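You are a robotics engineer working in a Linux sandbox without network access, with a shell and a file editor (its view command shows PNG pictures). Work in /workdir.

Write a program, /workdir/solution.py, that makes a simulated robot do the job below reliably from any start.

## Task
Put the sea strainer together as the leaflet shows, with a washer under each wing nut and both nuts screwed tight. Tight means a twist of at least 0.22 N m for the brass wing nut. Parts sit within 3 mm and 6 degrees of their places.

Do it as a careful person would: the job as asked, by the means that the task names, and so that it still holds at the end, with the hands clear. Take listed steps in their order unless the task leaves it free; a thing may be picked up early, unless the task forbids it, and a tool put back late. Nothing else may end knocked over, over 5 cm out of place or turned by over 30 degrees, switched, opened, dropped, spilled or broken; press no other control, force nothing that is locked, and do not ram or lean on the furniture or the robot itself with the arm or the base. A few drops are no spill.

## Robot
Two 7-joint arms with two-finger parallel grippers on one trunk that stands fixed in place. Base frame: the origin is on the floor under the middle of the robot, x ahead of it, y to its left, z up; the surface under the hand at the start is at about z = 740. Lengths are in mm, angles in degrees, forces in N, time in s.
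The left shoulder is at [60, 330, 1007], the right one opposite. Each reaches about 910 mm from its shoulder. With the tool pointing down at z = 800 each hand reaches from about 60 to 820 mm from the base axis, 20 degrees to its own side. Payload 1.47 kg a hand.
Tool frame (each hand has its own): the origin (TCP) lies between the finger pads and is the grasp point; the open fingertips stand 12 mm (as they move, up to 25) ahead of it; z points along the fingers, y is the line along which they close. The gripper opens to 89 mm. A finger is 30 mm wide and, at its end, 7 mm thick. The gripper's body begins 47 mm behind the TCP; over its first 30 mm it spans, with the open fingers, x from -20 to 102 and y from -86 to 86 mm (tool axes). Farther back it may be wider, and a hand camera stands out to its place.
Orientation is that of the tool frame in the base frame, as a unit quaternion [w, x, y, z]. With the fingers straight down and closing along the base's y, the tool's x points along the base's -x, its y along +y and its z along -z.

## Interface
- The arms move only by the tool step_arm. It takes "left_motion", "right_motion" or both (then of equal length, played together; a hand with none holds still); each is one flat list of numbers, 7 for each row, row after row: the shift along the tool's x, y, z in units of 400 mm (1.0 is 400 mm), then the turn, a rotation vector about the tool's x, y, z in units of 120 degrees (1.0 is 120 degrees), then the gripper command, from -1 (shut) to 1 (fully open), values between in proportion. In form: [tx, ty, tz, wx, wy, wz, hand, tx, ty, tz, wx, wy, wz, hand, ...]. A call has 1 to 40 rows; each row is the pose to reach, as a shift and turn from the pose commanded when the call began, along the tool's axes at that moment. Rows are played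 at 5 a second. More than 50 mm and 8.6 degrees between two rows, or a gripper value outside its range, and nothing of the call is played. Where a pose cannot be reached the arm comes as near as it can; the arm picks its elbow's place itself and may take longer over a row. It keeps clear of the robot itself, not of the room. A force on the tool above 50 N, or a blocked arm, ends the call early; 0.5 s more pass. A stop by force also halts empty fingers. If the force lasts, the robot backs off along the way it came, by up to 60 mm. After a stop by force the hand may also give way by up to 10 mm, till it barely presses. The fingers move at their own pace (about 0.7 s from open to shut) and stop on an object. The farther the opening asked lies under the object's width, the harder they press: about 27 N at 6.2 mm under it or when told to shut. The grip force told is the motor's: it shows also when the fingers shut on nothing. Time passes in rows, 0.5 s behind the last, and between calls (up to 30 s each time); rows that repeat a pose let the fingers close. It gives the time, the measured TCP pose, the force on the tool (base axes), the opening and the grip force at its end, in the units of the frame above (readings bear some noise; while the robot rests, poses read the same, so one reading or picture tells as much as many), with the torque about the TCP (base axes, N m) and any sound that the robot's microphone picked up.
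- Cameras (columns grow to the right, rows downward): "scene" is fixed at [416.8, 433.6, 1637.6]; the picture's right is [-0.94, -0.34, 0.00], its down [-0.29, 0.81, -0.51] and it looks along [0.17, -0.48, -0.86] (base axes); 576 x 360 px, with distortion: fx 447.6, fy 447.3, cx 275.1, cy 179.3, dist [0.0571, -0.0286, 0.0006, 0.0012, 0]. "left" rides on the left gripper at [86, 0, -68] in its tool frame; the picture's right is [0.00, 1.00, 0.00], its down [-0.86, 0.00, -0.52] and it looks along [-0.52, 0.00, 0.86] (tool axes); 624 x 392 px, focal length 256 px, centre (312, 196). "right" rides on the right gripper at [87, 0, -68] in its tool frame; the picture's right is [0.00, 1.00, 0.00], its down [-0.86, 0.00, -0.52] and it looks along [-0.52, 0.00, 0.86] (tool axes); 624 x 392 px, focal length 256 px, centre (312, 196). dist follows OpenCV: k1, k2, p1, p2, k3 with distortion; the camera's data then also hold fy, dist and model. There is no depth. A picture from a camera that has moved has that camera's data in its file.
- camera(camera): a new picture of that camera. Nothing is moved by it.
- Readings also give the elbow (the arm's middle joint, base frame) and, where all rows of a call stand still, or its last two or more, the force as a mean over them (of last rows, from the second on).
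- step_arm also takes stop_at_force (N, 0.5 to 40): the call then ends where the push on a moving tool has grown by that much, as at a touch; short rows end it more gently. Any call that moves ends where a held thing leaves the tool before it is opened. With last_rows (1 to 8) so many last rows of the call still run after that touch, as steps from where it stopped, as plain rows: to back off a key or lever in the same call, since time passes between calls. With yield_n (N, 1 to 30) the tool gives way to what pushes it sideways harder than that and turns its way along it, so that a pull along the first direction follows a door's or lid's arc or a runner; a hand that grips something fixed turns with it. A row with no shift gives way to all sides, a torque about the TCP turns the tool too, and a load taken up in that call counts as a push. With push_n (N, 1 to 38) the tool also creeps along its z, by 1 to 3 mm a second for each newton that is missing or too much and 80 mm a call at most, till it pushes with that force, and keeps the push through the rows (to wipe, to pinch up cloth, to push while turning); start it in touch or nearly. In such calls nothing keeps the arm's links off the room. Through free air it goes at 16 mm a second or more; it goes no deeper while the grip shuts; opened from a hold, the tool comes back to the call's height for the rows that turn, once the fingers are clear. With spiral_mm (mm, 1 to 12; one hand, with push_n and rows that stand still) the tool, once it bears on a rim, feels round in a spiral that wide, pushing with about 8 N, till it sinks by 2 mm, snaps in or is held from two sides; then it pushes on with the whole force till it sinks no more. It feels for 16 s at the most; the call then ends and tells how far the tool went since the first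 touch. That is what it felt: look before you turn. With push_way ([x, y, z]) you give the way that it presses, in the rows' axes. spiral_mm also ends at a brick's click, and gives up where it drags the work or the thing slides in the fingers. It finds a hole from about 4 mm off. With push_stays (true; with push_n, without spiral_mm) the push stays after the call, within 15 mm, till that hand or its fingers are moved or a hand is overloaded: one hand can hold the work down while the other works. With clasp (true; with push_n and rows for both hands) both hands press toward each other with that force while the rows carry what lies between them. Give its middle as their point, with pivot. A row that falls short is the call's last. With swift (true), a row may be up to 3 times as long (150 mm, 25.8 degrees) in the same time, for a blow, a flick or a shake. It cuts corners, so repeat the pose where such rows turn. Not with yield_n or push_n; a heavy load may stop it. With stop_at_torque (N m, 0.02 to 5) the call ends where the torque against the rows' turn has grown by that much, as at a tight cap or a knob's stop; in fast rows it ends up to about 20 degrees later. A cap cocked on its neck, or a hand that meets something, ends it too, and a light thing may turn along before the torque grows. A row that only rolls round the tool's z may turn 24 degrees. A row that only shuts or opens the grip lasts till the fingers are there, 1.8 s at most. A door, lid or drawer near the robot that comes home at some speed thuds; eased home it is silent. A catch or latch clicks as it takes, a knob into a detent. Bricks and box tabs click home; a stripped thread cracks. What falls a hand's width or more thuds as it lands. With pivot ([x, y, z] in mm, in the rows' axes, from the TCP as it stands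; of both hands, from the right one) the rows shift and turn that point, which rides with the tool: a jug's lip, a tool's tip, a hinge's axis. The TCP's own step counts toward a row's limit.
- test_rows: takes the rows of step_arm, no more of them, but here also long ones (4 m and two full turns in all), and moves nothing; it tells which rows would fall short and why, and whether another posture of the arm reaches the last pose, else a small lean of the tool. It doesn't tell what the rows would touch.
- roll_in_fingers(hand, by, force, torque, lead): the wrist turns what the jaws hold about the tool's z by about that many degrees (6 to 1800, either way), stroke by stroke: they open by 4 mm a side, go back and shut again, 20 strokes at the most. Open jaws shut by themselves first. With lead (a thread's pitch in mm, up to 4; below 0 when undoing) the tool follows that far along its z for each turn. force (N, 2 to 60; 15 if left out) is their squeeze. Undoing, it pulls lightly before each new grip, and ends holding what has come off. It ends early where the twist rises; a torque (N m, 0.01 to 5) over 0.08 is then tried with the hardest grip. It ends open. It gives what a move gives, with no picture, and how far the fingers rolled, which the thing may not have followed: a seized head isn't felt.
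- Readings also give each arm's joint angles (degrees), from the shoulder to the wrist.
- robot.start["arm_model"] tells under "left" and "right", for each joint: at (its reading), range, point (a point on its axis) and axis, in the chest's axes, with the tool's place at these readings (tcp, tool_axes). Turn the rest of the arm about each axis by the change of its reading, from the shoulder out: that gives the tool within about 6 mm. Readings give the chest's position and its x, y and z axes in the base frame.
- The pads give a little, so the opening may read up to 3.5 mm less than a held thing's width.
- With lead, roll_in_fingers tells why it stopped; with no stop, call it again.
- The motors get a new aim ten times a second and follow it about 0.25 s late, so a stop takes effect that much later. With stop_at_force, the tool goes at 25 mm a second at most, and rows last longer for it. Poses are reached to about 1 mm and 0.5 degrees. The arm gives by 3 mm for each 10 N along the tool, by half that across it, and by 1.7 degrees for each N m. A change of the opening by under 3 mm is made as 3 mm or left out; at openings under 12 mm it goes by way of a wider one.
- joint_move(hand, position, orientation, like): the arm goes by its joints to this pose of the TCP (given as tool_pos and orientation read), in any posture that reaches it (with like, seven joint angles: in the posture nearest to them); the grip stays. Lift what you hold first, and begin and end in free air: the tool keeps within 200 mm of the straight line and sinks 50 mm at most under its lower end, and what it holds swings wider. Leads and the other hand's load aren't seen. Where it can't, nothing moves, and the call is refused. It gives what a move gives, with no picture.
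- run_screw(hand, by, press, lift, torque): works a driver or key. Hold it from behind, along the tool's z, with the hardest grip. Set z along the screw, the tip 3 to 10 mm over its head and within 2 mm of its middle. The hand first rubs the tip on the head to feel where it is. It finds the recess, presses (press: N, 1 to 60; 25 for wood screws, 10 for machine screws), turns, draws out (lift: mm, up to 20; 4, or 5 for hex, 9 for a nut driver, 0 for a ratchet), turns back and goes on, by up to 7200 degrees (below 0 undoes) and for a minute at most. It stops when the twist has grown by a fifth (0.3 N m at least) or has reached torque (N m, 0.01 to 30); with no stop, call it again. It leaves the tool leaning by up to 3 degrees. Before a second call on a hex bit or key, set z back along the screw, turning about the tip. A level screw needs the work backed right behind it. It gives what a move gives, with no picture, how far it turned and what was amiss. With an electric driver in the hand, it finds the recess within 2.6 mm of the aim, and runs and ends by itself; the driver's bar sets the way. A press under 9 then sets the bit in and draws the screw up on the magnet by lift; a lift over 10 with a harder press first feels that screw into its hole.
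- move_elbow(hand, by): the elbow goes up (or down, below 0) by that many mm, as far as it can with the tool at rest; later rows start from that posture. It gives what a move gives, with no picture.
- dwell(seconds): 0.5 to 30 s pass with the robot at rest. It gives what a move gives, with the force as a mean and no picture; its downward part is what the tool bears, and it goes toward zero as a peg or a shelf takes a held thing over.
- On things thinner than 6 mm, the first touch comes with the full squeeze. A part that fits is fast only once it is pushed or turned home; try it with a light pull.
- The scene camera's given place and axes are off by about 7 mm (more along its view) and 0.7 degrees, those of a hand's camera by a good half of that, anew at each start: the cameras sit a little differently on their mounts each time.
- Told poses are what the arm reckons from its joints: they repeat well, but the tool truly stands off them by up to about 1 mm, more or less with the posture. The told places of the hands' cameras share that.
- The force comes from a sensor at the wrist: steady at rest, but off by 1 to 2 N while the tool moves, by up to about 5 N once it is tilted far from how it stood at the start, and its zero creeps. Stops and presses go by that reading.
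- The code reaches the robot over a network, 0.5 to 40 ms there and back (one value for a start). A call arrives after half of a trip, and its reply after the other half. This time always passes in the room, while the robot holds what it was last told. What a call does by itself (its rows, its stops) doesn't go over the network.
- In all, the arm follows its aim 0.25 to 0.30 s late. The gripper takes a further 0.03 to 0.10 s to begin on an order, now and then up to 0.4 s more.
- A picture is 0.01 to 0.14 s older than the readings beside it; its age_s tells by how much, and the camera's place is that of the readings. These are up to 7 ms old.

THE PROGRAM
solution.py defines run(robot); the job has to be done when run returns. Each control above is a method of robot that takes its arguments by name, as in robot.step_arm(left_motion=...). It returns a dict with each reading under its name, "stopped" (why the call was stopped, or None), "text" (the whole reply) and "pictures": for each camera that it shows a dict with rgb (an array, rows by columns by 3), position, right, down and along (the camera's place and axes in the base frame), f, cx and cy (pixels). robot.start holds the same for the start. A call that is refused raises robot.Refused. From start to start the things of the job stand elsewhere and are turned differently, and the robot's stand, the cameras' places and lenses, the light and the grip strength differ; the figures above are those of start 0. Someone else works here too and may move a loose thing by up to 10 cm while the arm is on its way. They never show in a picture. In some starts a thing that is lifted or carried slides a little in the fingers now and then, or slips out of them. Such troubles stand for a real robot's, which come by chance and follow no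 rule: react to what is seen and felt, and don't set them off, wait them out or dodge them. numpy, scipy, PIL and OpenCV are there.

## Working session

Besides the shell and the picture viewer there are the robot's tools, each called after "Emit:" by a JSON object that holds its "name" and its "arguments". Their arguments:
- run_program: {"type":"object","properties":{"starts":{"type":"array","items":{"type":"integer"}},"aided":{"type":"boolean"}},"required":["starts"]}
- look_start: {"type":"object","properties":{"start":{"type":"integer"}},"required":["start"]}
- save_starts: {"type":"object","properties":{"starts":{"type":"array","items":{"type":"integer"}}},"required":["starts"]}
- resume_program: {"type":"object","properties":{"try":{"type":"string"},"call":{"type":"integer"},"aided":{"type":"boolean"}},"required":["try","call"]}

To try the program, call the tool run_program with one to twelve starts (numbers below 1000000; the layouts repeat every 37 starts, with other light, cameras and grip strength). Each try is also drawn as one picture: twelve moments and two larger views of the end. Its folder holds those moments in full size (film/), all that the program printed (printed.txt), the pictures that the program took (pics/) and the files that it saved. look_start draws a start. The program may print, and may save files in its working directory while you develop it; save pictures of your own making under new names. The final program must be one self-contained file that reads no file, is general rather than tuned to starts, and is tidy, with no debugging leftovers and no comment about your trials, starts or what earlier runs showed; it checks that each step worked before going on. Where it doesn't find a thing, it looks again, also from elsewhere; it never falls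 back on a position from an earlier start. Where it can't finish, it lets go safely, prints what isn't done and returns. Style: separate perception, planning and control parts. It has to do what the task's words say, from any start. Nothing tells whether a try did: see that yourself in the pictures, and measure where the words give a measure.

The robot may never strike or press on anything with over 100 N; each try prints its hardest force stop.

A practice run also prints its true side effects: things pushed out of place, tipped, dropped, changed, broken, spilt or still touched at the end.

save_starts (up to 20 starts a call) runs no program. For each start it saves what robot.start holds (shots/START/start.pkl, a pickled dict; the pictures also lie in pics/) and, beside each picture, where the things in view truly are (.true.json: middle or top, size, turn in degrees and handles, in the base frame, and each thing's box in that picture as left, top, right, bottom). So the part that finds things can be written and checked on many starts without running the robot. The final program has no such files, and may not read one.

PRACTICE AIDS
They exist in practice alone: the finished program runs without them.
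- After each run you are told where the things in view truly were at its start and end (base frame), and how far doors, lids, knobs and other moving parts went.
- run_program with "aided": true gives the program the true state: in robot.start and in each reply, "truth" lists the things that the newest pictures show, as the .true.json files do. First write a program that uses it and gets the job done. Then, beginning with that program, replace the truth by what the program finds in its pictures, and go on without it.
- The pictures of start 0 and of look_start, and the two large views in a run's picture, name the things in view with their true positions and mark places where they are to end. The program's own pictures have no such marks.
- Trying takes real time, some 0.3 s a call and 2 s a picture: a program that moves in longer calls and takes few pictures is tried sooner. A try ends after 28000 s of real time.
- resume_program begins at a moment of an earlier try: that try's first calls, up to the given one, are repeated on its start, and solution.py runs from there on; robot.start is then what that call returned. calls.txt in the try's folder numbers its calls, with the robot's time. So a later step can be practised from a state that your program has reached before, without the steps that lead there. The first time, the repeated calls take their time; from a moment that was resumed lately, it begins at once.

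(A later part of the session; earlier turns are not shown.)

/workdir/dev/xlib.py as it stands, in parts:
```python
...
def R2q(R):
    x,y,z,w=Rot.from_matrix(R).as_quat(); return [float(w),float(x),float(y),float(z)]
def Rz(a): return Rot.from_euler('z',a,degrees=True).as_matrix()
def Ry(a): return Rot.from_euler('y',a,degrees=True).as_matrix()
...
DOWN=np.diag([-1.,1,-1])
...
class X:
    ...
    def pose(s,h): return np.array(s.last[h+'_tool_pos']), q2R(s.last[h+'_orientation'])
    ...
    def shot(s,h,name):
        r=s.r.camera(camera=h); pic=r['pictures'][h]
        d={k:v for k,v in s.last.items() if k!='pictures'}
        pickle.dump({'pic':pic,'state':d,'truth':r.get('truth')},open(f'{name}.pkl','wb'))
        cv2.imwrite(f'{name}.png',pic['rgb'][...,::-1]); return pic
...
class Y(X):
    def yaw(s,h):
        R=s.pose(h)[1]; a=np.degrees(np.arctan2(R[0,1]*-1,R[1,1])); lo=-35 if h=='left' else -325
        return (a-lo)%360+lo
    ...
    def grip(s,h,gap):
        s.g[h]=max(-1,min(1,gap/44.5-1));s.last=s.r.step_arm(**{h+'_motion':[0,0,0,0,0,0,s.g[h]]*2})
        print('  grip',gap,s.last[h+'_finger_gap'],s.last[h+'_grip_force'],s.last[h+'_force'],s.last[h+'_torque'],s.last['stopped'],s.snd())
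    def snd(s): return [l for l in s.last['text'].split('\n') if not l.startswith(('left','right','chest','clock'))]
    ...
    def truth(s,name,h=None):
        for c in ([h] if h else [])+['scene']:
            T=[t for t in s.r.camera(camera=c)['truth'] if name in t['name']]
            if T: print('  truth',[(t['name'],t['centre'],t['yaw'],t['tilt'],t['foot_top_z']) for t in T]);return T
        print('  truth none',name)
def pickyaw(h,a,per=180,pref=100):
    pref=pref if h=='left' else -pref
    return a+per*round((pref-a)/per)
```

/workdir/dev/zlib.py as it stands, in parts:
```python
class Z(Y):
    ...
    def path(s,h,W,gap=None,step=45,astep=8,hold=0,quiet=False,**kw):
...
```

```bash
cd /workdir; cut -c1-330 runs/012_start3/printed.txt | sed 's/(.brass wing nut., .669.0, -50.0, 749.0., 154.0, 90, .740.0, 758.0.),//' | head -40
```

```text
  truth [('brass wing nut', [426.0, -101.0, 748.0], 137.0, 121, [734.0, 761.0])]
right [ 426. -101.  800.] e [0.9 0.3 0.2] [ 0.41 -0.07 -0.08] F [0.0, -0.2, 0.0] T [0.02, -0.01, 0.02] gap 51.5 0.1 t 249.3 []
right [ 426.  -101.   768.3] e [1.4 0.8 0.1] [ 0.41 -0.07  0.03] F [0.0, 0.1, 0.1] T [-0.01, -0.01, 0.01] gap 51.5 0.0 t 251.2 []
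  grip 0 39.3 27.6 [0.0, -0.2, 0.0] [0.02, 0.0, 0.01] None []
right [ 426. -101.  895.] e [1.  0.1 0.6] [ 0.41 -0.07  0.03] F [0.1, 0.1, -0.3] T [-0.01, 0.01, 0.01] gap 39.3 27.7 t 254.7 []
  truth [('brass wing nut', [427.0, -101.0, 875.0], 138.0, 120, [861.0, 889.0])]
right [570.2 -57.9 895. ] e [ 0.7 -0.3 -0.8] [ 0.41  0.03 -0.1 ] F [0.0, -0.2, -0.3] T [0.01, -0.01, 0.0] gap 39.3 27.7 t 257.5 []
  truth [ ('brass wing nut', [571.0, -59.0, 874.0], -149.0, 120, [860.0, 888.0])]
right [570.2 -57.9 870. ] e [ 1.1  1.1 16. ] [ 0.57  0.07 -0.1 ] F [-0.8, 2.1, 0.8] T [0.05, 0.01, 0.01] gap 39.3 28.2 t 260.4 ["stopped in row 12 (right hand): the force on the tool changed by as much as was asked; the commanded pose now lies on the row's line, as far along as the tool got"]
  truth [ ('brass wing nut', [571.0, -57.0, 866.0], -149.0, 120, [852.0, 880.0])]
turn 90 [571.7, -57.6, 881.7] -150.0 [1.4, 2.2, -0.9] [0.06, -0.03, 0.01] 39.3 []
  truth [ ('brass wing nut', [572.0, -58.0, 861.0], 121.0, 120, [848.0, 875.0])]
turn 90 [572.2, -59.7, 875.9] -240.6 [-1.4, -3.6, 5.0] [-0.03, 0.06, 0.02] 39.3 []
  truth [ ('brass wing nut', [573.0, -61.0, 856.0], 30.0, 120, [842.0, 870.0])]
  grip 50 49.9 0.0 [0.2, -0.1, 0.1] [0.01, 0.03, 0.01] None []
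  truth [ ('brass wing nut', [572.0, -66.0, 849.0], 25.0, 90, [833.0, 865.0])]
turn -180 [571.1, -57.5, 873.6] -59.7 [0.4, -0.3, 0.0] [0.02, 0.05, 0.01] 49.9 []
  grip 0 26.5 28.3 [2.0, 0.1, 0.1] [-0.01, 0.0, 0.0] None []
turn 90 [572.4, -59.6, 868.6] -149.9 [1.6, -2.4, 0.6] [-0.05, -0.02, 0.01] 16.9 []
  truth [ ('brass wing nut', [562.0, -67.0, 847.0], 4.0, 134, [824.0, 870.0])]
turn 90 [569.4, -60.9, 866.4] -207.1 [-0.6, -0.7, 1.3] [-0.01, 0.0, 0.03] 17.2 ['stopped in row 7 (right hand): the torque grew by the amount asked; the commanded pose is now the measured one']
  truth [ ('brass wing nut', [559.0, -57.0, 844.0], -51.0, 135, [821.0, 867.0])]
  grip 50 49.9 0.2 [-0.1, -0.1, 0.1] [0.01, -0.02, 0.01] None []
  truth [ ('brass wing nut', [481.0, -52.0, 749.0], 2.0, 90, [734.0, 763.0])]
turn -180 [569.6, -62.2, 866.8] -26.6 [0.2, -0.4, -0.2] [0.05, 0.01, 0.01] 49.9 []
  grip 0 7.5 28.3 [4.9, 5.2, 0.0] [0.03, -0.06, 0.02] None []
turn 90 [570.0, -57.0, 866.5] -46.8 [0.4, -0.1, 0.8] [-0.07, 0.09, 0.07] 7.3 ['stopped in row 3 (right hand): the torque grew by the amount asked; the commanded pose is now the measured one']
  truth [ ('brass wing nut', [481.0, -52.0, 749.0], 2.0, 90, [734.0, 763.0])]
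turn 90 [570.0, -57.7, 866.6] -79.4 [0.2, 0.3, 0.8] [-0.06, -0.08, -0.08] 7.5 ['stopped in row 5 (right hand): the torque grew by the amount asked; the commanded pose is now the measured one']
  truth [ ('brass wing nut', [481.0, -52.0, 749.0], 2.0, 90, [734.0, 763.0])]
  grip 50 49.7 0.0 [-0.1, 0.0, 0.2] [0.0, -0.02, 0.01] None []
  truth [ ('brass wing nut', [481.0, -52.0, 749.0], 2.0, 90, [734.0, 763.0])]
turn -180 [570.8, -57.8, 867.1] -296.8 [0.0, 0.1, -0.1] [0.0, 0.0, 0.0] 49.7 []
  grip 0 7.5 27.8 [0.0, 0.1, 0.1] [0.02, 0.05, 0.04] None []
turn 90 [570.3, -57.6, 866.8] -300.1 [-0.1, 0.9, 0.5] [0.0, 0.07, -0.16] 7.5 ['stopped in row 2 (right hand): the torque grew by the amount asked; the commanded pose is now the measured one']
  truth [ ('brass wing nut', [481.0, -52.0, 749.0], 2.0, 90, [734.0, 763.0])]
turn 90 [570.7, -57.4, 866.7] -316.8 [0.8, 0.7, 0.4] [0.02, 0.04, -0.13] 7.3 ['stopped in row 3 (right hand): the torque grew by the amount asked; the commanded pose is now the measured one']
  truth [ ('brass wing nut', [481.0, -52.0, 749.0], 2.0, 90, [734.0, 763.0])]
  grip 50 49.9 0.1 [0.2, 0.0, 0.1] [0.0, 0.02, 0.0] None []
  truth [ ('brass wing nut', [481.0, -52.0, 749.0], 2.0, 90, [734.0, 763.0])]
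```

```bash
cd /workdir; cat > dev/e8.py <<'EOF'
def run(robot):
    x=Z(robot);h='right';B=np.array([570.2,10.1,0]);V=lambda *a:np.array(a,float)
    x.g[h]=52/44.5-1;c=V(429,-101,749)
    def nut():
        T=[t for t in robot.camera(camera=h)['truth']+robot.camera(camera='scene')['truth'] if 'nut' in t['name'] and abs(t['centre'][0]-669)>2]
        t=T[0];print('  nut',t['centre'],t['yaw'],t['tilt'],t['foot_top_z']);return t
    for k in range(8):
        t=nut();c=V(*t['centre'])*[1,1,0];yaw=t['yaw']
        if t['tilt']<20:
            ty=pickyaw(h,yaw+90,180,100);R=Rz(ty)@DOWN
            x.path(h,[(c+[0,0,830],R),(c+[0,0,800],R)],gap=52);x.shot(h,'up_above');x.path(h,[(c+[0,0,746+24.3],R)],step=10,stop_at_force=4);x.grip(h,0)
            s=B+[0,-68,0];R2=Rz(-60)@DOWN
            x.path(h,[(c+[0,0,895],R)],step=10);x.shot(h,'up_held');nut()
            if x.last[h+'_finger_gap']<30: continue
            x.path(h,[(s+[0,0,895],R2)],step=10);x.shot(h,'up_over');nut()
            if x.last[h+'_finger_gap']<30: continue
            break
        u=V(np.sin(np.radians(yaw)),-np.cos(np.radians(yaw)),0)
        ty=pickyaw(h,yaw+90,360,180);R=Rz(ty)@DOWN;g=c+u*3
        x.path(h,[(g+[0,0,830],R),(g+[0,0,800],R)],gap=56);x.path(h,[(g+[0,0,741.5+24.3],R)],step=10,stop_at_force=4);x.grip(h,0)
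        x.path(h,[(g+[0,0,790],R)],step=8);nut()
        R=Rz(-170)@DOWN;s=V(460,-200,0)
        x.path(h,[(s+[0,0,790],R)],step=10);R=R@Ry(60);x.path(h,[(s+[0,0,780],R)]);nut();x.shot(h,f'n{k}_tilt')
        x.path(h,[(s+[0,0,755],R)],step=1.5,stop_at_force=3);nut();print(x.last['right_joint angles'],x.last['right_elbow'])
        x.grip(h,52);nut();x.path(h,[(x.cmd[h][0]+[0,0,60],R)]);x.shot(h,f'n{k}_stood');x.path(h,[(s+[0,0,830],Rz(-170)@DOWN)])
    x.path(h,[(s+[0,0,870],R2)],step=1,stop_at_force=3);nut();x.shot(h,'up_touch')
    def turn(a,n,**kw):
        x.last=robot.step_arm(right_motion=[float(v) for k in range(1,n+1) for v in [0,0,0,0,0,a*k/n/120,x.g[h]]],**kw)
        print('turn',a,x.last[h+'_tool_pos'],round(x.yaw(h),1),x.last[h+'_force'],x.last[h+'_torque'],x.last[h+'_finger_gap'],x.snd());x.cmd[h]=x.pose(h)
    for k in range(8):
        y0=x.yaw(h)
        for j in range(2):
            turn(90,8,push_n=4,stop_at_torque=.15);nut()
            if x.last['stopped']: break
        x.shot(h,f'turn{k}')
        if x.last['stopped']: break
        x.grip(h,50);nut()
        turn(-180,9);x.grip(h,0)
EOF
cat dev/xlib.py dev/zlib.py dev/e8.py > solution.py
```

```text
(no output)
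```

Emit:
{"name": "resume_program", "arguments": {"try": "009_start3", "call": 189, "aided": true}}

```text
start 3: the program ran to its end; ended at 327 s after 136 calls; force stops 0; side effects: strainer yoke is still touched; strainer nut is still touched; picture: runs/013_start3/film.png
truly, at the start (base frame, mm): strainer basket middle [410.0, 8.0, 783.0], turned 131.0 degrees; lid seal middle [511.0, 219.0, 742.0], turned -53.0 degrees; clear lid middle [359.0, 149.0, 758.0], turned 171.0 degrees; lid yoke middle [657.0, -225.0, 752.0], turned -97.0 degrees; steel washer middle [585.0, -142.0, 749.0], turned -90.0 degrees; steel washer middle [585.0, -198.0, 749.0], turned -90.0 degrees; brass wing nut middle [669.0, -50.0, 749.0], turned 154.0 degrees; brass wing nut middle [429.0, -101.0, 749.0], turned -169.0 degrees
truly, at the end (base frame, mm): clear lid middle [570.0, 10.0, 835.0], turned 166.0 degrees; lid yoke middle [569.0, 9.0, 836.0], turned -90.0 degrees; steel washer middle [569.0, -59.0, 839.0], turned 0.0 degrees; brass wing nut middle [669.0, -50.0, 749.0], turned 154.0 degrees; brass wing nut middle [570.0, -58.0, 855.0], turned -148.0 degrees; strainer leaflet middle [876.0, -6.0, 873.0], turned -94.0 degrees

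turn 90 [569.7, -56.7, 872.9] -239.7 [-1.6, 0.4, 3.5] [0.03, 0.07, 0.05] 38.7 []
  nut [570.0, -58.0, 858.0] -149.0 0 [846.0, 869.0]
  grip 50 49.7 0.1 [0.2, 0.0, 0.1] [-0.01, 0.02, 0.01] None []
  nut [570.0, -58.0, 858.0] -149.0 0 [846.0, 869.0]
turn -180 [570.7, -57.1, 871.1] -59.7 [0.0, 0.2, 0.0] [-0.03, -0.01, 0.01] 49.7 []
  grip 0 38.7 27.8 [0.3, 0.0, 0.3] [0.01, 0.06, 0.01] None []
turn 90 [569.8, -57.2, 871.2] -150.1 [-1.5, -0.8, 3.4] [-0.03, 0.05, 0.04] 38.7 []
  nut [570.0, -58.0, 857.0] 121.0 0 [846.0, 868.0]
turn 90 [570.0, -57.0, 870.6] -239.8 [-1.2, -0.9, 3.0] [0.0, 0.08, 0.04] 38.7 []
  nut [570.0, -58.0, 857.0] 31.0 0 [846.0, 868.0]
  grip 50 50.4 0.0 [0.2, 0.0, 0.1] [-0.02, 0.03, 0.01] None []
  nut [570.0, -58.0, 857.0] 31.0 0 [846.0, 868.0]
turn -180 [569.8, -57.7, 868.2] -59.6 [0.2, 0.1, 0.2] [-0.02, 0.02, 0.01] 50.4 []
  grip 0 38.7 27.8 [1.1, 0.5, 0.5] [-0.02, 0.04, 0.01] None []
turn 90 [569.5, -57.5, 867.9] -149.7 [-1.1, -0.7, 3.8] [-0.03, 0.04, 0.04] 38.7 []
  nut [570.0, -58.0, 857.0] -59.0 0 [845.0, 868.0]
turn 90 [569.7, -56.9, 867.5] -239.7 [-1.3, 0.2, 3.2] [0.07, 0.06, 0.03] 38.7 []
  nut [570.0, -58.0, 856.0] -149.0 0 [845.0, 867.0]
  grip 50 50.4 0.1 [0.2, 0.0, 0.1] [0.0, 0.03, 0.01] None []
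  nut [570.0, -58.0, 856.0] -149.0 0 [845.0, 867.0]
turn -180 [569.6, -57.3, 865.2] -59.7 [0.1, 0.1, 0.1] [-0.02, 0.02, 0.02] 50.4 []
  grip 0 38.7 27.7 [0.4, -0.1, 0.2] [0.01, 0.03, 0.01] None []
turn 90 [569.6, -57.4, 865.1] -149.7 [-2.6, -1.2, 5.4] [-0.05, 0.05, 0.05] 38.7 []
  nut [570.0, -58.0, 856.0] 121.0 0 [845.0, 867.0]
turn 90 [569.8, -57.1, 864.6] -239.7 [-1.0, -0.2, 3.3] [-0.01, 0.05, 0.05] 38.7 []
  nut [570.0, -58.0, 856.0] 31.0 0 [844.0, 867.0]
  grip 50 50.4 0.1 [0.3, 0.0, 0.0] [-0.01, 0.04, 0.01] None []
  nut [570.0, -58.0, 856.0] 31.0 0 [844.0, 867.0]
turn -180 [570.4, -57.5, 862.3] -59.6 [0.2, -0.3, 0.3] [0.01, 0.01, 0.01] 50.4 []
  grip 0 38.7 28.1 [-2.3, -1.5, 2.9] [0.03, 0.01, -0.02] None []
turn 90 [570.2, -56.9, 863.4] -149.7 [-2.4, -1.4, 5.3] [0.21, 0.18, 0.12] 38.7 []
  nut [570.0, -58.0, 855.0] -59.0 0 [844.0, 867.0]
turn 90 [570.2, -57.1, 863.1] -239.6 [-2.6, -1.8, 3.9] [0.32, -0.08, 0.14] 38.7 []
  nut [570.0, -58.0, 855.0] -149.0 0 [844.0, 866.0]
  grip 50 50.4 0.1 [0.3, -0.1, 0.0] [0.02, 0.03, 0.01] None []
  nut [570.0, -58.0, 855.0] -149.0 0 [844.0, 866.0]
turn -180 [570.1, -58.0, 860.9] -59.6 [0.2, 0.1, 0.4] [-0.02, 0.03, 0.01] 50.4 []
  grip 0 38.7 27.5 [-2.6, -3.1, 2.7] [0.43, -0.24, -0.11] None []
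```

```bash
cd /workdir; cut -c1-260 runs/013_start3/printed.txt | head -90
```

```text
  nut [429.0, -101.0, 749.0] -169.0 90 [740.0, 758.0]
right [428.4 -98.1 800. ] e [0.77 0.76 0.  ] [-0.03  0.32  0.03] F [-0.1, 0.0, 0.1] T [-0.01, -0.03, 0.01] gap 55.6 0.0 t 216.0 []
right [428.4 -98.1 765.8] e [ 0.27  0.76 -0.4 ] [-0.03  0.32  0.03] F [0.1, 0.0, 0.0] T [-0.01, 0.01, 0.01] gap 55.6 0.1 t 217.9 []
  grip 0 39.3 27.9 [0.0, 0.0, -0.1] [-0.01, -0.01, 0.01] None []
right [428.4 -98.1 790. ] e [ 0.27  0.26 -0.6 ] [-0.03  0.32  0.12] F [0.0, 0.0, -0.3] T [0.01, -0.01, 0.01] gap 39.3 27.7 t 220.6 []
  nut [429.0, -102.0, 773.0] -169.0 90 [764.0, 782.0]
right [ 460. -200.  790.] e [ 0.3  0.7 -0.8] [-0.01  0.11 -0.13] F [0.0, 0.0, -0.3] T [0.0, -0.01, 0.0] gap 39.3 27.6 t 223.6 []
right [ 460. -200.  780.] e [-0.5  1.   0.4] [0.17 0.04 0.03] F [-0.4, 0.0, -0.5] T [-0.02, -0.09, -0.04] gap 39.3 28.0 t 226.5 []
  nut [472.0, -197.0, 769.0] 99.0 27 [755.0, 784.0]
right [ 460. -200.  755.] e [ 0.3  0.9 10.2] [ 0.04 -0.13 -0.18] F [-0.7, -0.1, -0.1] T [0.01, -0.11, -0.01] gap 39.3 28.3 t 229.6 ["stopped in row 12 (right hand): the force on the tool changed by as much as was asked; the commanded pose now lies on the row's
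  nut [473.0, -198.0, 754.0] 99.0 27 [740.0, 769.0]
[56.5, 52.8, -26.7, 159.5, 13.0, -79.9, 31.4] [224.1, -125.0, 1147.1]
  grip 52 51.5 0.1 [-0.5, -0.2, -0.4] [0.01, -0.11, 0.0] None []
  nut [466.0, -199.0, 751.0] 99.0 0 [740.0, 762.0]
right [ 460.3 -199.1  825.2] e [-0.5  0.2 -0.4] [-0.18  0.27  0.37] F [-0.5, -0.3, -0.3] T [0.01, -0.1, 0.0] gap 51.5 0.1 t 231.8 []
right [ 460. -200.  830.] e [ 0.2 -0.5  0.3] [-0.03  0.34  0.44] F [-0.1, 0.0, -0.1] T [0.0, -0.01, 0.0] gap 51.5 0.1 t 234.3 []
  nut [466.0, -199.0, 751.0] 99.0 0 [740.0, 762.0]
right [ 466. -199.  800.] e [ 0.6 -0.3  0.5] [-0.04  0.46  0.29] F [0.4, 0.0, 0.3] T [0.0, 0.04, 0.0] gap 51.5 0.1 t 235.3 []
right [ 466.  -199.   770.3] e [-0.2  0.6 -0.8] [0.09 0.35 0.4 ] F [-0.1, 0.2, -0.2] T [-0.02, -0.02, 0.01] gap 51.5 0.1 t 237.1 []
  grip 0 38.7 27.9 [-0.7, -0.8, 2.9] [-0.03, -0.01, -0.01] None []
right [ 466. -199.  895.] e [0.4 0.2 0.1] [0.09 0.35 0.29] F [0.3, -0.4, -0.2] T [0.06, 0.04, 0.0] gap 38.7 28.2 t 241.6 []
  nut [466.0, -199.0, 876.0] 99.0 1 [864.0, 887.0]
right [570.2 -57.9 895. ] e [ 0.2  0.7 -0.6] [-0.08  0.31  0.25] F [-0.2, -0.1, -0.5] T [0.0, -0.04, 0.0] gap 38.5 28.0 t 246.0 []
  nut [569.0, -59.0, 875.0] -150.0 9 [861.0, 889.0]
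right [570.2 -57.9 870. ] e [ 0.9  1.1 19. ] [-0.08  0.31  0.16] F [0.7, 0.4, 0.5] T [0.05, -0.01, 0.0] gap 38.5 27.7 t 248.4 ["stopped in row 9 (right hand): the force on the tool changed by as much as was asked; the commanded pose now lies on the row's line,
  nut [570.0, -58.0, 870.0] -150.0 9 [856.0, 884.0]
turn 90 [570.6, -58.7, 882.1] -150.2 [1.2, -1.8, -0.2] [-0.08, -0.02, 0.01] 38.5 []
  nut [570.0, -59.0, 863.0] 120.0 8 [849.0, 877.0]
turn 90 [568.7, -57.9, 880.2] -240.1 [-4.3, -3.1, 3.5] [-0.12, 0.18, 0.02] 38.5 []
  nut [570.0, -59.0, 861.0] 30.0 7 [848.0, 875.0]
  grip 50 50.4 0.1 [0.1, -0.1, 0.0] [0.03, 0.01, 0.01] None []
  nut [570.0, -58.0, 859.0] 31.0 0 [848.0, 871.0]
turn -180 [570.2, -57.8, 878.7] -59.6 [0.1, 0.0, -0.2] [0.0, 0.01, 0.0] 50.4 []
  grip 0 39.3 27.4 [0.3, -0.1, 0.0] [0.01, 0.02, 0.01] None []
turn 90 [569.7, -57.4, 878.6] -149.7 [-3.4, -1.5, 4.1] [-0.01, 0.09, 0.03] 39.3 []
  nut [570.0, -58.0, 859.0] -59.0 0 [848.0, 870.0]
turn 90 [569.7, -57.0, 877.9] -239.7 [-3.1, -0.2, 3.7] [0.12, -0.11, 0.04] 39.3 []
  nut [570.0, -58.0, 859.0] -149.0 0 [848.0, 870.0]
  grip 50 49.7 0.1 [0.1, -0.2, 0.0] [0.03, 0.01, 0.01] None []
  nut [570.0, -58.0, 859.0] -149.0 0 [848.0, 870.0]
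turn -180 [570.2, -57.1, 876.1] -59.6 [0.1, -0.6, 0.3] [0.08, 0.01, 0.01] 49.7 []
  grip 0 38.7 28.9 [-1.0, -0.7, 0.6] [0.0, 0.05, 0.01] None []
turn 90 [569.8, -57.4, 876.0] -150.0 [-2.6, -1.9, 5.3] [0.14, 0.17, 0.04] 38.7 []
  nut [570.0, -58.0, 858.0] 121.0 0 [847.0, 870.0]
turn 90 [569.9, -57.2, 875.6] -239.9 [-1.6, 0.3, 3.4] [0.04, 0.06, 0.05] 38.7 []
  nut [570.0, -58.0, 858.0] 31.0 0 [847.0, 869.0]
  grip 50 49.7 0.1 [0.1, 0.0, 0.0] [0.01, 0.01, 0.01] None []
  nut [570.0, -58.0, 858.0] 31.0 0 [847.0, 869.0]
turn -180 [570.1, -57.1, 873.4] -59.7 [0.0, 0.1, -0.3] [-0.01, -0.02, 0.01] 49.7 []
  grip 0 38.7 27.9 [0.0, 0.0, 0.0] [0.0, 0.01, 0.0] None []
turn 90 [569.6, -57.4, 873.2] -149.8 [-3.9, -2.4, 4.6] [-0.01, 0.04, 0.05] 38.7 []
  nut [570.0, -58.0, 858.0] -59.0 0 [847.0, 869.0]
turn 90 [569.7, -56.7, 872.9] -239.7 [-1.6, 0.4, 3.5] [0.03, 0.07, 0.05] 38.7 []
  nut [570.0, -58.0, 858.0] -149.0 0 [846.0, 869.0]
  grip 50 49.7 0.1 [0.2, 0.0, 0.1] [-0.01, 0.02, 0.01] None []
  nut [570.0, -58.0, 858.0] -149.0 0 [846.0, 869.0]
turn -180 [570.7, -57.1, 871.1] -59.7 [0.0, 0.2, 0.0] [-0.03, -0.01, 0.01] 49.7 []
  grip 0 38.7 27.8 [0.3, 0.0, 0.3] [0.01, 0.06, 0.01] None []
turn 90 [569.8, -57.2, 871.2] -150.1 [-1.5, -0.8, 3.4] [-0.03, 0.05, 0.04] 38.7 []
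  nut [570.0, -58.0, 857.0] 121.0 0 [846.0, 868.0]
turn 90 [570.0, -57.0, 870.6] -239.8 [-1.2, -0.9, 3.0] [0.0, 0.08, 0.04] 38.7 []
  nut [570.0, -58.0, 857.0] 31.0 0 [846.0, 868.0]
  grip 50 50.4 0.0 [0.2, 0.0, 0.1] [-0.02, 0.03, 0.01] None []
  nut [570.0, -58.0, 857.0] 31.0 0 [846.0, 868.0]
turn -180 [569.8, -57.7, 868.2] -59.6 [0.2, 0.1, 0.2] [-0.02, 0.02, 0.01] 50.4 []
  grip 0 38.7 27.8 [1.1, 0.5, 0.5] [-0.02, 0.04, 0.01] None []
turn 90 [569.5, -57.5, 867.9] -149.7 [-1.1, -0.7, 3.8] [-0.03, 0.04, 0.04] 38.7 []
  nut [570.0, -58.0, 857.0] -59.0 0 [845.0, 868.0]
turn 90 [569.7, -56.9, 867.5] -239.7 [-1.3, 0.2, 3.2] [0.07, 0.06, 0.03] 38.7 []
  nut [570.0, -58.0, 856.0] -149.0 0 [845.0, 867.0]
  grip 50 50.4 0.1 [0.2, 0.0, 0.1] [0.0, 0.03, 0.01] None []
  nut [570.0, -58.0, 856.0] -149.0 0 [845.0, 867.0]
turn -180 [569.6, -57.3, 865.2] -59.7 [0.1, 0.1, 0.1] [-0.02, 0.02, 0.02] 50.4 []
  grip 0 38.7 27.7 [0.4, -0.1, 0.2] [0.01, 0.03, 0.01] None []
turn 90 [569.6, -57.4, 865.1] -149.7 [-2.6, -1.2, 5.4] [-0.05, 0.05, 0.05] 38.7 []
  nut [570.0, -58.0, 856.0] 121.0 0 [845.0, 867.0]
turn 90 [569.8, -57.1, 864.6] -239.7 [-1.0, -0.2, 3.3] [-0.01, 0.05, 0.05] 38.7 []
  nut [570.0, -58.0, 856.0] 31.0 0 [844.0, 867.0]
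  grip 50 50.4 0.1 [0.3, 0.0, 0.0] [-0.01, 0.04, 0.01] None []
  nut [570.0, -58.0, 856.0] 31.0 0 [844.0, 867.0]
turn -180 [570.4, -57.5, 862.3] -59.6 [0.2, -0.3, 0.3] [0.01, 0.01, 0.01] 50.4 []
  grip 0 38.7 28.1 [-2.3, -1.5, 2.9] [0.03, 0.01, -0.02] None []
turn 90 [570.2, -56.9, 863.4] -149.7 [-2.4, -1.4, 5.3] [0.21, 0.18, 0.12] 38.7 []
  nut [570.0, -58.0, 855.0] -59.0 0 [844.0, 867.0]
turn 90 [570.2, -57.1, 863.1] -239.6 [-2.6, -1.8, 3.9] [0.32, -0.08, 0.14] 38.7 []
  nut [570.0, -58.0, 855.0] -149.0 0 [844.0, 866.0]
  grip 50 50.4 0.1 [0.3, -0.1, 0.0] [0.02, 0.03, 0.01] None []
  nut [570.0, -58.0, 855.0] -149.0 0 [844.0, 866.0]
turn -180 [570.1, -58.0, 860.9] -59.6 [0.2, 0.1, 0.4] [-0.02, 0.03, 0.01] 50.4 []
  grip 0 38.7 27.5 [-2.6, -3.1, 2.7] [0.43, -0.24, -0.11] None []
```

```bash
cd /workdir; python - <<'EOF'
s=open('dev/e8.py').read()
s=s[:s.index("    for k in range(8):\n        y0")]
s+='''    turn(90,8,push_n=4);turn(90,8,push_n=4);nut();x.grip(h,50);t=nut()
    z=t['centre'][2]-11+24.3+6
    for k in range(20):
        x.path(h,[(s+[0,0,z],Rz(-150)@DOWN),(s+[0,0,z],Rz(-60)@DOWN)],quiet=True);x.grip(h,0)
        tq=0
        for j in range(6):
            x.path(h,[(s+[0,0,z-.625*(j+1)/6],Rz(-60-30*(j+1))@DOWN)],quiet=True,hold=2);print(' ',k,j,round(x.yaw(h),1),x.last[h+'_force'],x.last[h+'_torque'],x.last[h+'_finger_gap'],x.snd());tq=x.last[h+'_torque'][2]
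            if abs(tq)>.6 or x.last[h+'_finger_gap']<30: break
        z-=.625;nut();x.truth('seal',h)
        if abs(tq)>.6 or x.last[h+'_finger_gap']<30: break
        x.grip(h,50)
    x.shot(h,'end');x.grip(h,50);x.path(h,[(s+[0,0,920],x.cmd[h][1])]);x.shot(h,'end2');x.truth('',h)
'''
open('dev/e9.py','w').write(s)
EOF
cat dev/xlib.py dev/zlib.py dev/e9.py > solution.py
```

```text
(no output)
```

Emit:
{"name": "resume_program", "arguments": {"try": "009_start3", "call": 189, "aided": true}}

```text
start 3: the program ran to its end; ended at 578 s after 268 calls; force stops 0; side effects: none; picture: runs/014_start3/film.png
truly, at the start (base frame, mm): strainer basket middle [410.0, 8.0, 783.0], turned 131.0 degrees; lid seal middle [511.0, 219.0, 742.0], turned -53.0 degrees; clear lid middle [359.0, 149.0, 758.0], turned 171.0 degrees; lid yoke middle [657.0, -225.0, 752.0], turned -97.0 degrees; steel washer middle [585.0, -142.0, 749.0], turned -90.0 degrees; steel washer middle [585.0, -198.0, 749.0], turned -90.0 degrees; brass wing nut middle [669.0, -50.0, 749.0], turned 154.0 degrees; brass wing nut middle [429.0, -101.0, 749.0], turned -169.0 degrees
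truly, at the end (base frame, mm): clear lid middle [570.0, 10.0, 836.0], turned 166.0 degrees; lid yoke middle [570.0, 10.0, 841.0], turned -90.0 degrees; steel washer middle [571.0, -58.0, 836.0], turned -2.0 degrees; brass wing nut middle [669.0, -50.0, 749.0], turned 154.0 degrees; brass wing nut middle [570.0, -58.0, 850.0], turned 72.0 degrees; strainer leaflet middle [876.0, -6.0, 873.0], turned -94.0 degrees
  13 0 -89.8 [1.5, 2.1, 1.3] [0.06, -0.03, 0.03] 39.3 []
  13 1 -120.1 [2.6, 2.3, 1.4] [0.19, 0.23, 0.05] 39.3 []
  13 2 -150.1 [-0.7, 2.8, 2.5] [0.23, 0.16, 0.06] 39.3 []
  13 3 -179.8 [-1.6, 4.0, 2.6] [0.21, 0.08, 0.05] 39.3 []
  13 4 -209.7 [1.4, 6.1, 0.3] [0.3, -0.12, 0.06] 39.3 []
  13 5 -239.8 [3.5, 6.9, 0.2] [0.19, -0.1, 0.06] 39.3 []
  nut [570.0, -58.0, 851.0] 34.0 0 [840.0, 862.0]
  truth [('lid seal', [569.0, 10.0, 823.0], -52.0, 0, [820.0, 825.0])]
  grip 50 49.7 0.1 [0.5, -0.2, 0.1] [0.02, 0.07, 0.01] None []
  grip 0 39.3 28.0 [5.7, 2.3, -0.1] [0.0, 0.11, -0.01] None []
  14 0 -89.8 [2.3, 2.0, 0.0] [0.06, -0.05, 0.05] 39.3 []
  14 1 -119.9 [-0.5, 2.2, 0.3] [0.04, 0.08, 0.05] 39.3 []
  14 2 -149.8 [0.1, 3.6, 0.2] [0.24, 0.16, 0.06] 39.3 []
  14 3 -180.1 [-1.4, 4.1, 0.2] [0.22, 0.05, 0.06] 39.3 []
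  14 4 -209.8 [0.3, 6.1, 0.0] [0.29, -0.12, 0.06] 39.3 []
  14 5 -239.7 [3.2, 7.0, 0.1] [0.18, -0.09, 0.07] 39.3 []
  nut [570.0, -58.0, 850.0] -146.0 0 [839.0, 861.0]
  truth [('lid seal', [569.0, 10.0, 823.0], -52.0, 1, [820.0, 826.0])]
  grip 50 49.7 0.1 [0.4, -0.1, 0.1] [0.01, 0.05, 0.0] None []
  grip 0 39.3 27.9 [4.8, 1.8, 0.1] [-0.04, 0.13, 0.0] None []
  15 0 -89.8 [3.0, 1.0, 1.3] [0.05, 0.13, 0.06] 39.3 []
  15 1 -119.9 [0.0, 1.7, 2.7] [0.18, 0.23, 0.06] 39.3 []
  15 2 -149.8 [-0.6, 3.0, 2.2] [0.24, 0.14, 0.07] 39.3 []
  15 3 -179.5 [-0.7, 4.6, 0.6] [0.22, 0.09, 0.11] 39.3 []
  15 4 -209.5 [-0.8, 5.3, 0.6] [0.28, -0.02, 0.12] 39.3 []
  15 5 -240.0 [4.8, 5.4, 0.1] [0.09, 0.0, 0.14] 38.7 []
  nut [570.0, -58.0, 849.0] 45.0 0 [838.0, 861.0]
  truth [('lid seal', [569.0, 11.0, 823.0], -52.0, 1, [819.0, 827.0])]
  grip 50 49.9 0.0 [0.3, -0.2, 0.0] [0.02, 0.04, 0.01] None []
  grip 0 38.7 28.2 [4.1, 1.3, 0.0] [0.11, -0.07, 0.02] None []
  16 0 -89.7 [1.2, -0.2, 2.5] [0.0, 0.11, 0.03] 17.2 []
  nut [570.0, -58.0, 850.0] 72.0 0 [838.0, 861.0]
  truth none seal
  grip 50 49.9 0.1 [0.4, -0.2, 0.0] [0.02, 0.06, 0.0] None []
right [570.2 -57.9 920. ] e [ 0.  -2.2 -3.3] [-0.24  0.89 -0.16] F [0.5, -0.2, -0.6] T [0.02, 0.08, 0.01] gap 49.9 0.0 t 578.4 []
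  truth [('clear lid', [570.0, 10.0, 836.0], 166.0, 2, [816.0, 856.0]), ('lid yoke', [570.0, 10.0, 841.0], -90.0, 8, [825.0, 857.0]), ('steel washer', [571.0, -58.0, 836.0], -2.0, 8, [833.0, 839.0]), ('brass wing nut', [669.0, -50.0, 749.0], 154.0, 90, [740.0, 758.0]), ('brass wing nut', [570.0, -58.0, 850.0], 72.0, 0, [838.0, 861.0]), ('strainer leaflet', [876.0, -6.0, 873.0], -94.0, 0, [740.0, 1005.0])]
```

```bash
cd /workdir; cut -c1-160 runs/014_start3/printed.txt | grep -v "^right\|grip\|truth" | awk 'NR<24 || /nut/ || / [0-9]+ [25] -/' | head -70;
```

```text
  nut [429.0, -101.0, 749.0] -169.0 90 [740.0, 758.0]
  nut [429.0, -101.0, 773.0] -169.0 90 [764.0, 782.0]
  nut [437.0, -146.0, 751.0] 157.0 0 [740.0, 762.0]
  nut [437.0, -146.0, 751.0] 157.0 0 [740.0, 762.0]
[32.6, 47.6, -5.7, 158.5, 13.9, -83.7, 11.8] [275.1, -199.0, 1166.1]
  nut [437.0, -146.0, 751.0] 157.0 0 [740.0, 762.0]
  nut [437.0, -146.0, 751.0] 157.0 0 [740.0, 762.0]
  nut [438.0, -146.0, 877.0] 157.0 8 [863.0, 890.0]
  nut [570.0, -58.0, 877.0] -150.0 8 [863.0, 891.0]
  nut [570.0, -58.0, 870.0] -150.0 8 [857.0, 884.0]
turn 90 [568.5, -56.4, 885.1] -150.2 [-1.7, 2.3, 0.3] [0.09, 0.03, 0.01] 38.5 []
turn 90 [570.8, -56.0, 879.6] -240.2 [-0.2, 3.4, 4.9] [0.13, -0.11, 0.02] 38.7 []
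  nut [571.0, -58.0, 861.0] 30.0 6 [848.0, 874.0]
  nut [570.0, -58.0, 859.0] 30.0 0 [848.0, 871.0]
  0 0 -89.7 [2.0, 1.0, 1.9] [0.04, -0.15, 0.01] 38.7 []
  0 1 -119.7 [-0.1, 0.9, 3.5] [0.01, 0.01, 0.04] 38.7 []
  0 2 -149.8 [0.1, 2.3, 2.9] [0.22, 0.11, 0.03] 38.7 []
  0 3 -179.9 [-0.7, 3.0, 3.4] [0.2, 0.06, 0.04] 38.7 []
  0 4 -209.7 [-0.4, 5.2, 1.5] [0.28, -0.11, 0.04] 38.7 []
  0 5 -239.5 [1.9, 6.9, 0.8] [0.22, -0.17, 0.04] 38.7 []
  nut [570.0, -58.0, 859.0] -150.0 0 [848.0, 870.0]
  1 0 -89.8 [2.5, 1.0, 2.0] [0.02, -0.01, 0.01] 38.7 []
  1 1 -119.7 [0.4, 1.8, 2.8] [0.12, 0.13, 0.03] 38.7 []
  1 2 -150.0 [-1.1, 2.3, 2.9] [0.24, 0.08, 0.04] 38.7 []
  1 5 -239.5 [0.5, 6.7, 1.9] [0.16, -0.11, 0.04] 38.7 []
  nut [570.0, -58.0, 858.0] 31.0 0 [847.0, 869.0]
  2 2 -149.9 [0.1, 2.5, 2.8] [0.2, 0.08, 0.03] 38.7 []
  2 5 -239.6 [0.3, 5.6, 2.2] [0.19, -0.11, 0.04] 38.7 []
  nut [570.0, -58.0, 858.0] -149.0 0 [846.0, 869.0]
  3 2 -149.9 [-0.5, 2.9, 2.3] [0.24, 0.13, 0.05] 38.7 []
  3 5 -239.7 [-0.3, 5.7, 1.8] [0.17, -0.17, 0.05] 38.7 []
  nut [570.0, -58.0, 857.0] 32.0 0 [846.0, 868.0]
  4 2 -150.0 [0.8, 2.6, 0.9] [0.21, 0.13, 0.04] 38.7 []
  4 5 -239.9 [0.9, 6.7, 0.2] [0.2, -0.13, 0.04] 38.7 []
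  nut [570.0, -58.0, 856.0] -148.0 0 [845.0, 868.0]
  5 2 -149.9 [-0.4, 3.1, 1.0] [0.25, 0.12, 0.05] 38.7 []
  5 5 -239.6 [-0.3, 7.0, 0.3] [0.18, -0.16, 0.05] 38.7 []
  nut [570.0, -58.0, 856.0] 32.0 0 [844.0, 867.0]
  6 2 -149.9 [-0.4, 2.9, 3.0] [0.22, 0.13, 0.05] 39.3 []
  6 5 -239.7 [0.4, 5.4, 1.8] [0.19, -0.12, 0.05] 39.3 []
  nut [570.0, -58.0, 855.0] -148.0 0 [844.0, 866.0]
  7 2 -149.7 [-3.4, 2.7, 0.8] [0.19, 0.1, 0.05] 39.3 []
  7 5 -239.6 [0.1, 7.0, 0.1] [0.21, -0.17, 0.04] 39.3 []
  nut [570.0, -58.0, 854.0] 32.0 0 [843.0, 866.0]
  8 2 -149.9 [0.7, 2.6, 2.6] [0.24, 0.15, 0.06] 39.3 []
  8 5 -239.6 [1.7, 5.7, 0.1] [0.19, -0.16, 0.04] 39.3 []
  nut [570.0, -58.0, 854.0] -147.0 0 [843.0, 865.0]
  9 2 -149.8 [0.1, 2.7, 2.3] [0.24, 0.14, 0.05] 39.3 []
  9 5 -239.9 [1.5, 6.0, 0.1] [0.22, -0.16, 0.06] 39.3 []
  nut [570.0, -58.0, 853.0] 33.0 0 [842.0, 864.0]
  10 2 -150.0 [-0.7, 2.9, 2.6] [0.24, 0.15, 0.04] 39.3 []
  10 5 -239.6 [0.3, 6.2, 0.0] [0.19, -0.15, 0.04] 39.3 []
  nut [570.0, -58.0, 853.0] -147.0 0 [841.0, 864.0]
  11 2 -150.0 [-0.3, 3.4, 0.1] [0.23, 0.14, 0.03] 39.3 []
  11 5 -239.7 [2.4, 6.7, 0.0] [0.19, -0.11, 0.06] 39.3 []
  nut [570.0, -58.0, 852.0] 33.0 0 [841.0, 863.0]
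  12 2 -149.8 [0.5, 2.4, 3.0] [0.21, 0.12, 0.05] 39.3 []
  12 5 -239.6 [1.0, 6.4, 1.9] [0.18, -0.15, 0.06] 39.3 []
  nut [570.0, -58.0, 851.0] -146.0 0 [840.0, 862.0]
  13 2 -150.1 [-0.7, 2.8, 2.5] [0.23, 0.16, 0.06] 39.3 []
  13 5 -239.8 [3.5, 6.9, 0.2] [0.19, -0.1, 0.06] 39.3 []
  nut [570.0, -58.0, 851.0] 34.0 0 [840.0, 862.0]
  14 2 -149.8 [0.1, 3.6, 0.2] [0.24, 0.16, 0.06] 39.3 []
  14 5 -239.7 [3.2, 7.0, 0.1] [0.18, -0.09, 0.07] 39.3 []
  nut [570.0, -58.0, 850.0] -146.0 0 [839.0, 861.0]
  15 2 -149.8 [-0.6, 3.0, 2.2] [0.24, 0.14, 0.07] 39.3 []
  15 5 -240.0 [4.8, 5.4, 0.1] [0.09, 0.0, 0.14] 38.7 []
  nut [570.0, -58.0, 849.0] 45.0 0 [838.0, 861.0]
  nut [570.0, -58.0, 850.0] 72.0 0 [838.0, 861.0]
```

```bash
cd /workdir; cat > dev/e10.py <<'EOF'
def run(robot):
    x=Z(robot);V=lambda *a:np.array(a,float);h='right'
    r=robot.test_rows(right_motion=[0,0,0.2,0,0,0,1, -1.2,0,0.2,0,0,0,1, 0,0,0,0,0,1,1, 0,0,0,0,0,-1,1]);print({k:v for k,v in r.items() if k!='pictures'})
    r=robot.test_rows(right_motion=[0,0,0.2,0,0,0,1]);print({k:v for k,v in r.items() if k!='pictures'})
    r=robot.joint_move(hand='right',position=[300,-420,1080],orientation=R2q(Rz(-150)@DOWN),like=[0,-20,0,110,0,80,0]);print(r['text']);x.last=r;x.cmd[h]=x.pose(h)
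    r=robot.joint_move(hand='left',position=[300,420,1080],orientation=R2q(Rz(150)@DOWN),like=[0,-20,0,110,0,80,0]);print(r['text']);x.last=r;x.cmd['left']=x.pose('left')
    Rl=Rz(90)@Ry(-59)@DOWN
    Rl=Rz(-90)@Ry(-59)@DOWN
    print(Rl@CAMA)
    x.path('left',[(V(400,150,950),Rz(180)@DOWN),(V(400,150,900),Rz(270)@Ry(-50)@DOWN)])
    for yaw in(-90,-180,-270):
        x.path(h,[(V(400,-170,900),Rz(yaw)@DOWN)],gap=89,hold=4);x.shot('left',f'left_g{-yaw}_89')
        if yaw==-270: x.grip(h,30);x.shot('left',f'left_g{-yaw}_30')
    x.path('left',[(V(400,250,950),Rz(180)@DOWN)])
    c=V(585,-198,0);R=Rz(-180)@DOWN
    x.path(h,[(c+[0,0,900],R),(c+[0,0,800],R)],gap=36);x.truth('washer',h);x.path(h,[(c+[0,0,768],R)],step=10,stop_at_force=4);x.grip(h,0);x.path(h,[(c+[0,0,790],R)])
    c=V(480,-150,0);x.path(h,[(c+[0,0,790],R)]);x.path(h,[(c+[0,0,760],R)],step=3,stop_at_force=3);x.grip(h,36);x.path(h,[(c+[0,0,800],R)])
    for k in range(3):
        t=min(x.truth('washer',h),key=lambda t:t['centre'][0]);c=V(*t['centre'])*[1,1,0]
        x.path(h,[(c+[0,0,780],R)],gap=32);x.shot(h,f'wt{k}');x.path(h,[(c+[0,0,760],R)],step=2,stop_at_force=3);x.path(h,[(x.pose(h)[0]-[0,0,.4*k],R)]);x.grip(h,0);x.path(h,[(c+[0,0,790],R)],step=8);x.shot(h,f'wth{k}');x.truth('washer',h)
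        x.path(h,[(c+[0,0,850],R),(c+[0,0,780],R)]);x.truth('washer',h)
        x.path(h,[(c+[0,0,760],R)],step=3,stop_at_force=3);x.grip(h,36);x.path(h,[(c+[0,0,800],R)])
EOF
cat dev/xlib.py dev/zlib.py dev/e10.py > solution.py
```

```text
(no output)
```

Emit:
{"name": "run_program", "arguments": {"starts": [7], "aided": true}}

```text
start 7: the program ran to its end; ended at 74 s after 65 calls; force stops 0; side effects: none; picture: runs/015_start7/film.png
truly, at the start (base frame, mm): strainer basket middle [414.0, -11.0, 783.0], turned -134.0 degrees; lid seal middle [590.0, 312.0, 749.0], turned -90.0 degrees; clear lid middle [499.0, 168.0, 758.0], turned -105.0 degrees; lid yoke middle [715.0, -203.0, 746.0], turned -85.0 degrees; steel washer middle [585.0, -142.0, 749.0], turned -90.0 degrees; steel washer middle [585.0, -198.0, 749.0], turned -90.0 degrees; brass wing nut middle [496.0, -149.0, 749.0], turned 44.0 degrees; brass wing nut middle [529.0, -314.0, 749.0], turned 129.0 degrees
truly, at the end (base frame, mm): strainer basket middle [414.0, -11.0, 783.0], turned -134.0 degrees; lid seal middle [590.0, 312.0, 749.0], turned -90.0 degrees; clear lid middle [499.0, 168.0, 758.0], turned -105.0 degrees; lid yoke middle [715.0, -203.0, 746.0], turned -85.0 degrees; steel washer middle [585.0, -142.0, 749.0], turned -90.0 degrees; steel washer middle [475.0, -132.0, 741.0], turned -170.0 degrees; brass wing nut middle [507.0, -133.0, 749.0], turned 25.0 degrees; brass wing nut middle [529.0, -314.0, 749.0], turned 129.0 degrees
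 washer', [585.0, -142.0, 749.0], -90.0, 0, [748.0, 750.0]), ('steel washer', [475.0, -135.0, 741.0], -173.0, 180, [740.0, 742.0])]
right [ 475. -135.  760.] e [0.  0.1 9.4] [0.23 0.46 0.23] F [0.2, 0.0, 0.0] T [0.0, 0.03, -0.01] gap 0.0 22.0 t 59.4 ["stopped in row 6 (right hand): the force on the tool changed by as much as was asked; the commanded pose now lies on the row's line, as far along as the tool got"]
  grip 36 35.8 0.0 [0.1, 0.0, 0.0] [0.01, 0.03, -0.01] None []
right [ 475. -135.  800.] e [-0.5 -0.4  0.3] [-0.11 -0.23  0.23] F [0.1, -0.1, 0.2] T [0.0, 0.02, -0.02] gap 35.8 0.0 t 61.5 []
  truth [('steel washer', [585.0, -142.0, 749.0], -90.0, 0, [748.0, 750.0]), ('steel washer', [475.0, -135.0, 741.0], -173.0, 180, [740.0, 742.0])]
right [ 475. -135.  780.] e [0.1 0.  0.3] [ 0.   -0.23  0.23] F [0.1, -0.1, 0.0] T [0.02, 0.02, -0.01] gap 32.0 0.0 t 62.9 []
right [ 475. -135.  760.] e [-0.1  0.1  5.2] [ 0.   -0.23  0.23] F [0.3, -0.1, 0.3] T [0.01, 0.02, -0.01] gap 32.0 0.1 t 65.4 ["stopped in row 9 (right hand): the force on the tool changed by as much as was asked; the commanded pose now lies on the row's line, as far along as the tool got"]
right [ 474.9 -134.9  764.4] e [0.  0.1 0.8] [-0.11  0.23 -0.34] F [-0.6, -0.3, 3.1] T [0.06, 0.02, 0.01] gap 32.0 0.5 t 66.2 []
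  grip 0 0.0 22.2 [-0.1, 1.0, 5.6] [0.0, 0.04, 0.0] None []
right [ 475. -135.  790.] e [ 0.2 -0.4 -6.9] [-0.11  0.23 -0.34] F [0.0, 0.0, -0.4] T [0.01, 0.03, -0.01] gap 0.0 22.5 t 68.7 ['stopped in row 4 (right hand): the held thing left the tool; the commanded pose is now the measured one']
  truth [('steel washer', [585.0, -142.0, 749.0], -90.0, 0, [748.0, 750.0]), ('steel washer', [475.0, -135.0, 741.0], -171.0, 180, [740.0, 742.0])]
right [ 475. -135.  780.] e [-0.1  0.4  0.7] [-0.11  0.23  0.23] F [0.4, 0.2, -0.2] T [-0.03, 0.07, -0.01] gap 0.0 22.7 t 70.2 []
  truth [('steel washer', [585.0, -142.0, 749.0], -90.0, 0, [748.0, 750.0]), ('steel washer', [475.0, -135.0, 741.0], -171.0, 180, [740.0, 742.0])]
right [ 475. -135.  760.] e [0.1 0.4 6.8] [-0.11  0.11  0.23] F [0.1, 0.1, 0.4] T [-0.03, 0.03, -0.02] gap 0.0 21.9 t 72.1 ["stopped in row 7 (right hand): the force on the tool changed by as much as was asked; the commanded pose now lies on the row's line, as far along as the tool got"]
  grip 36 35.8 0.2 [0.1, 0.0, 0.0] [0.01, 0.02, -0.01] None []
right [ 475. -135.  800.] e [0.  0.1 0.5] [ 0.23 -0.46 -0.34] F [0.5, 0.3, 0.1] T [-0.03, 0.06, -0.01] gap 35.8 0.1 t 74.0 []
```

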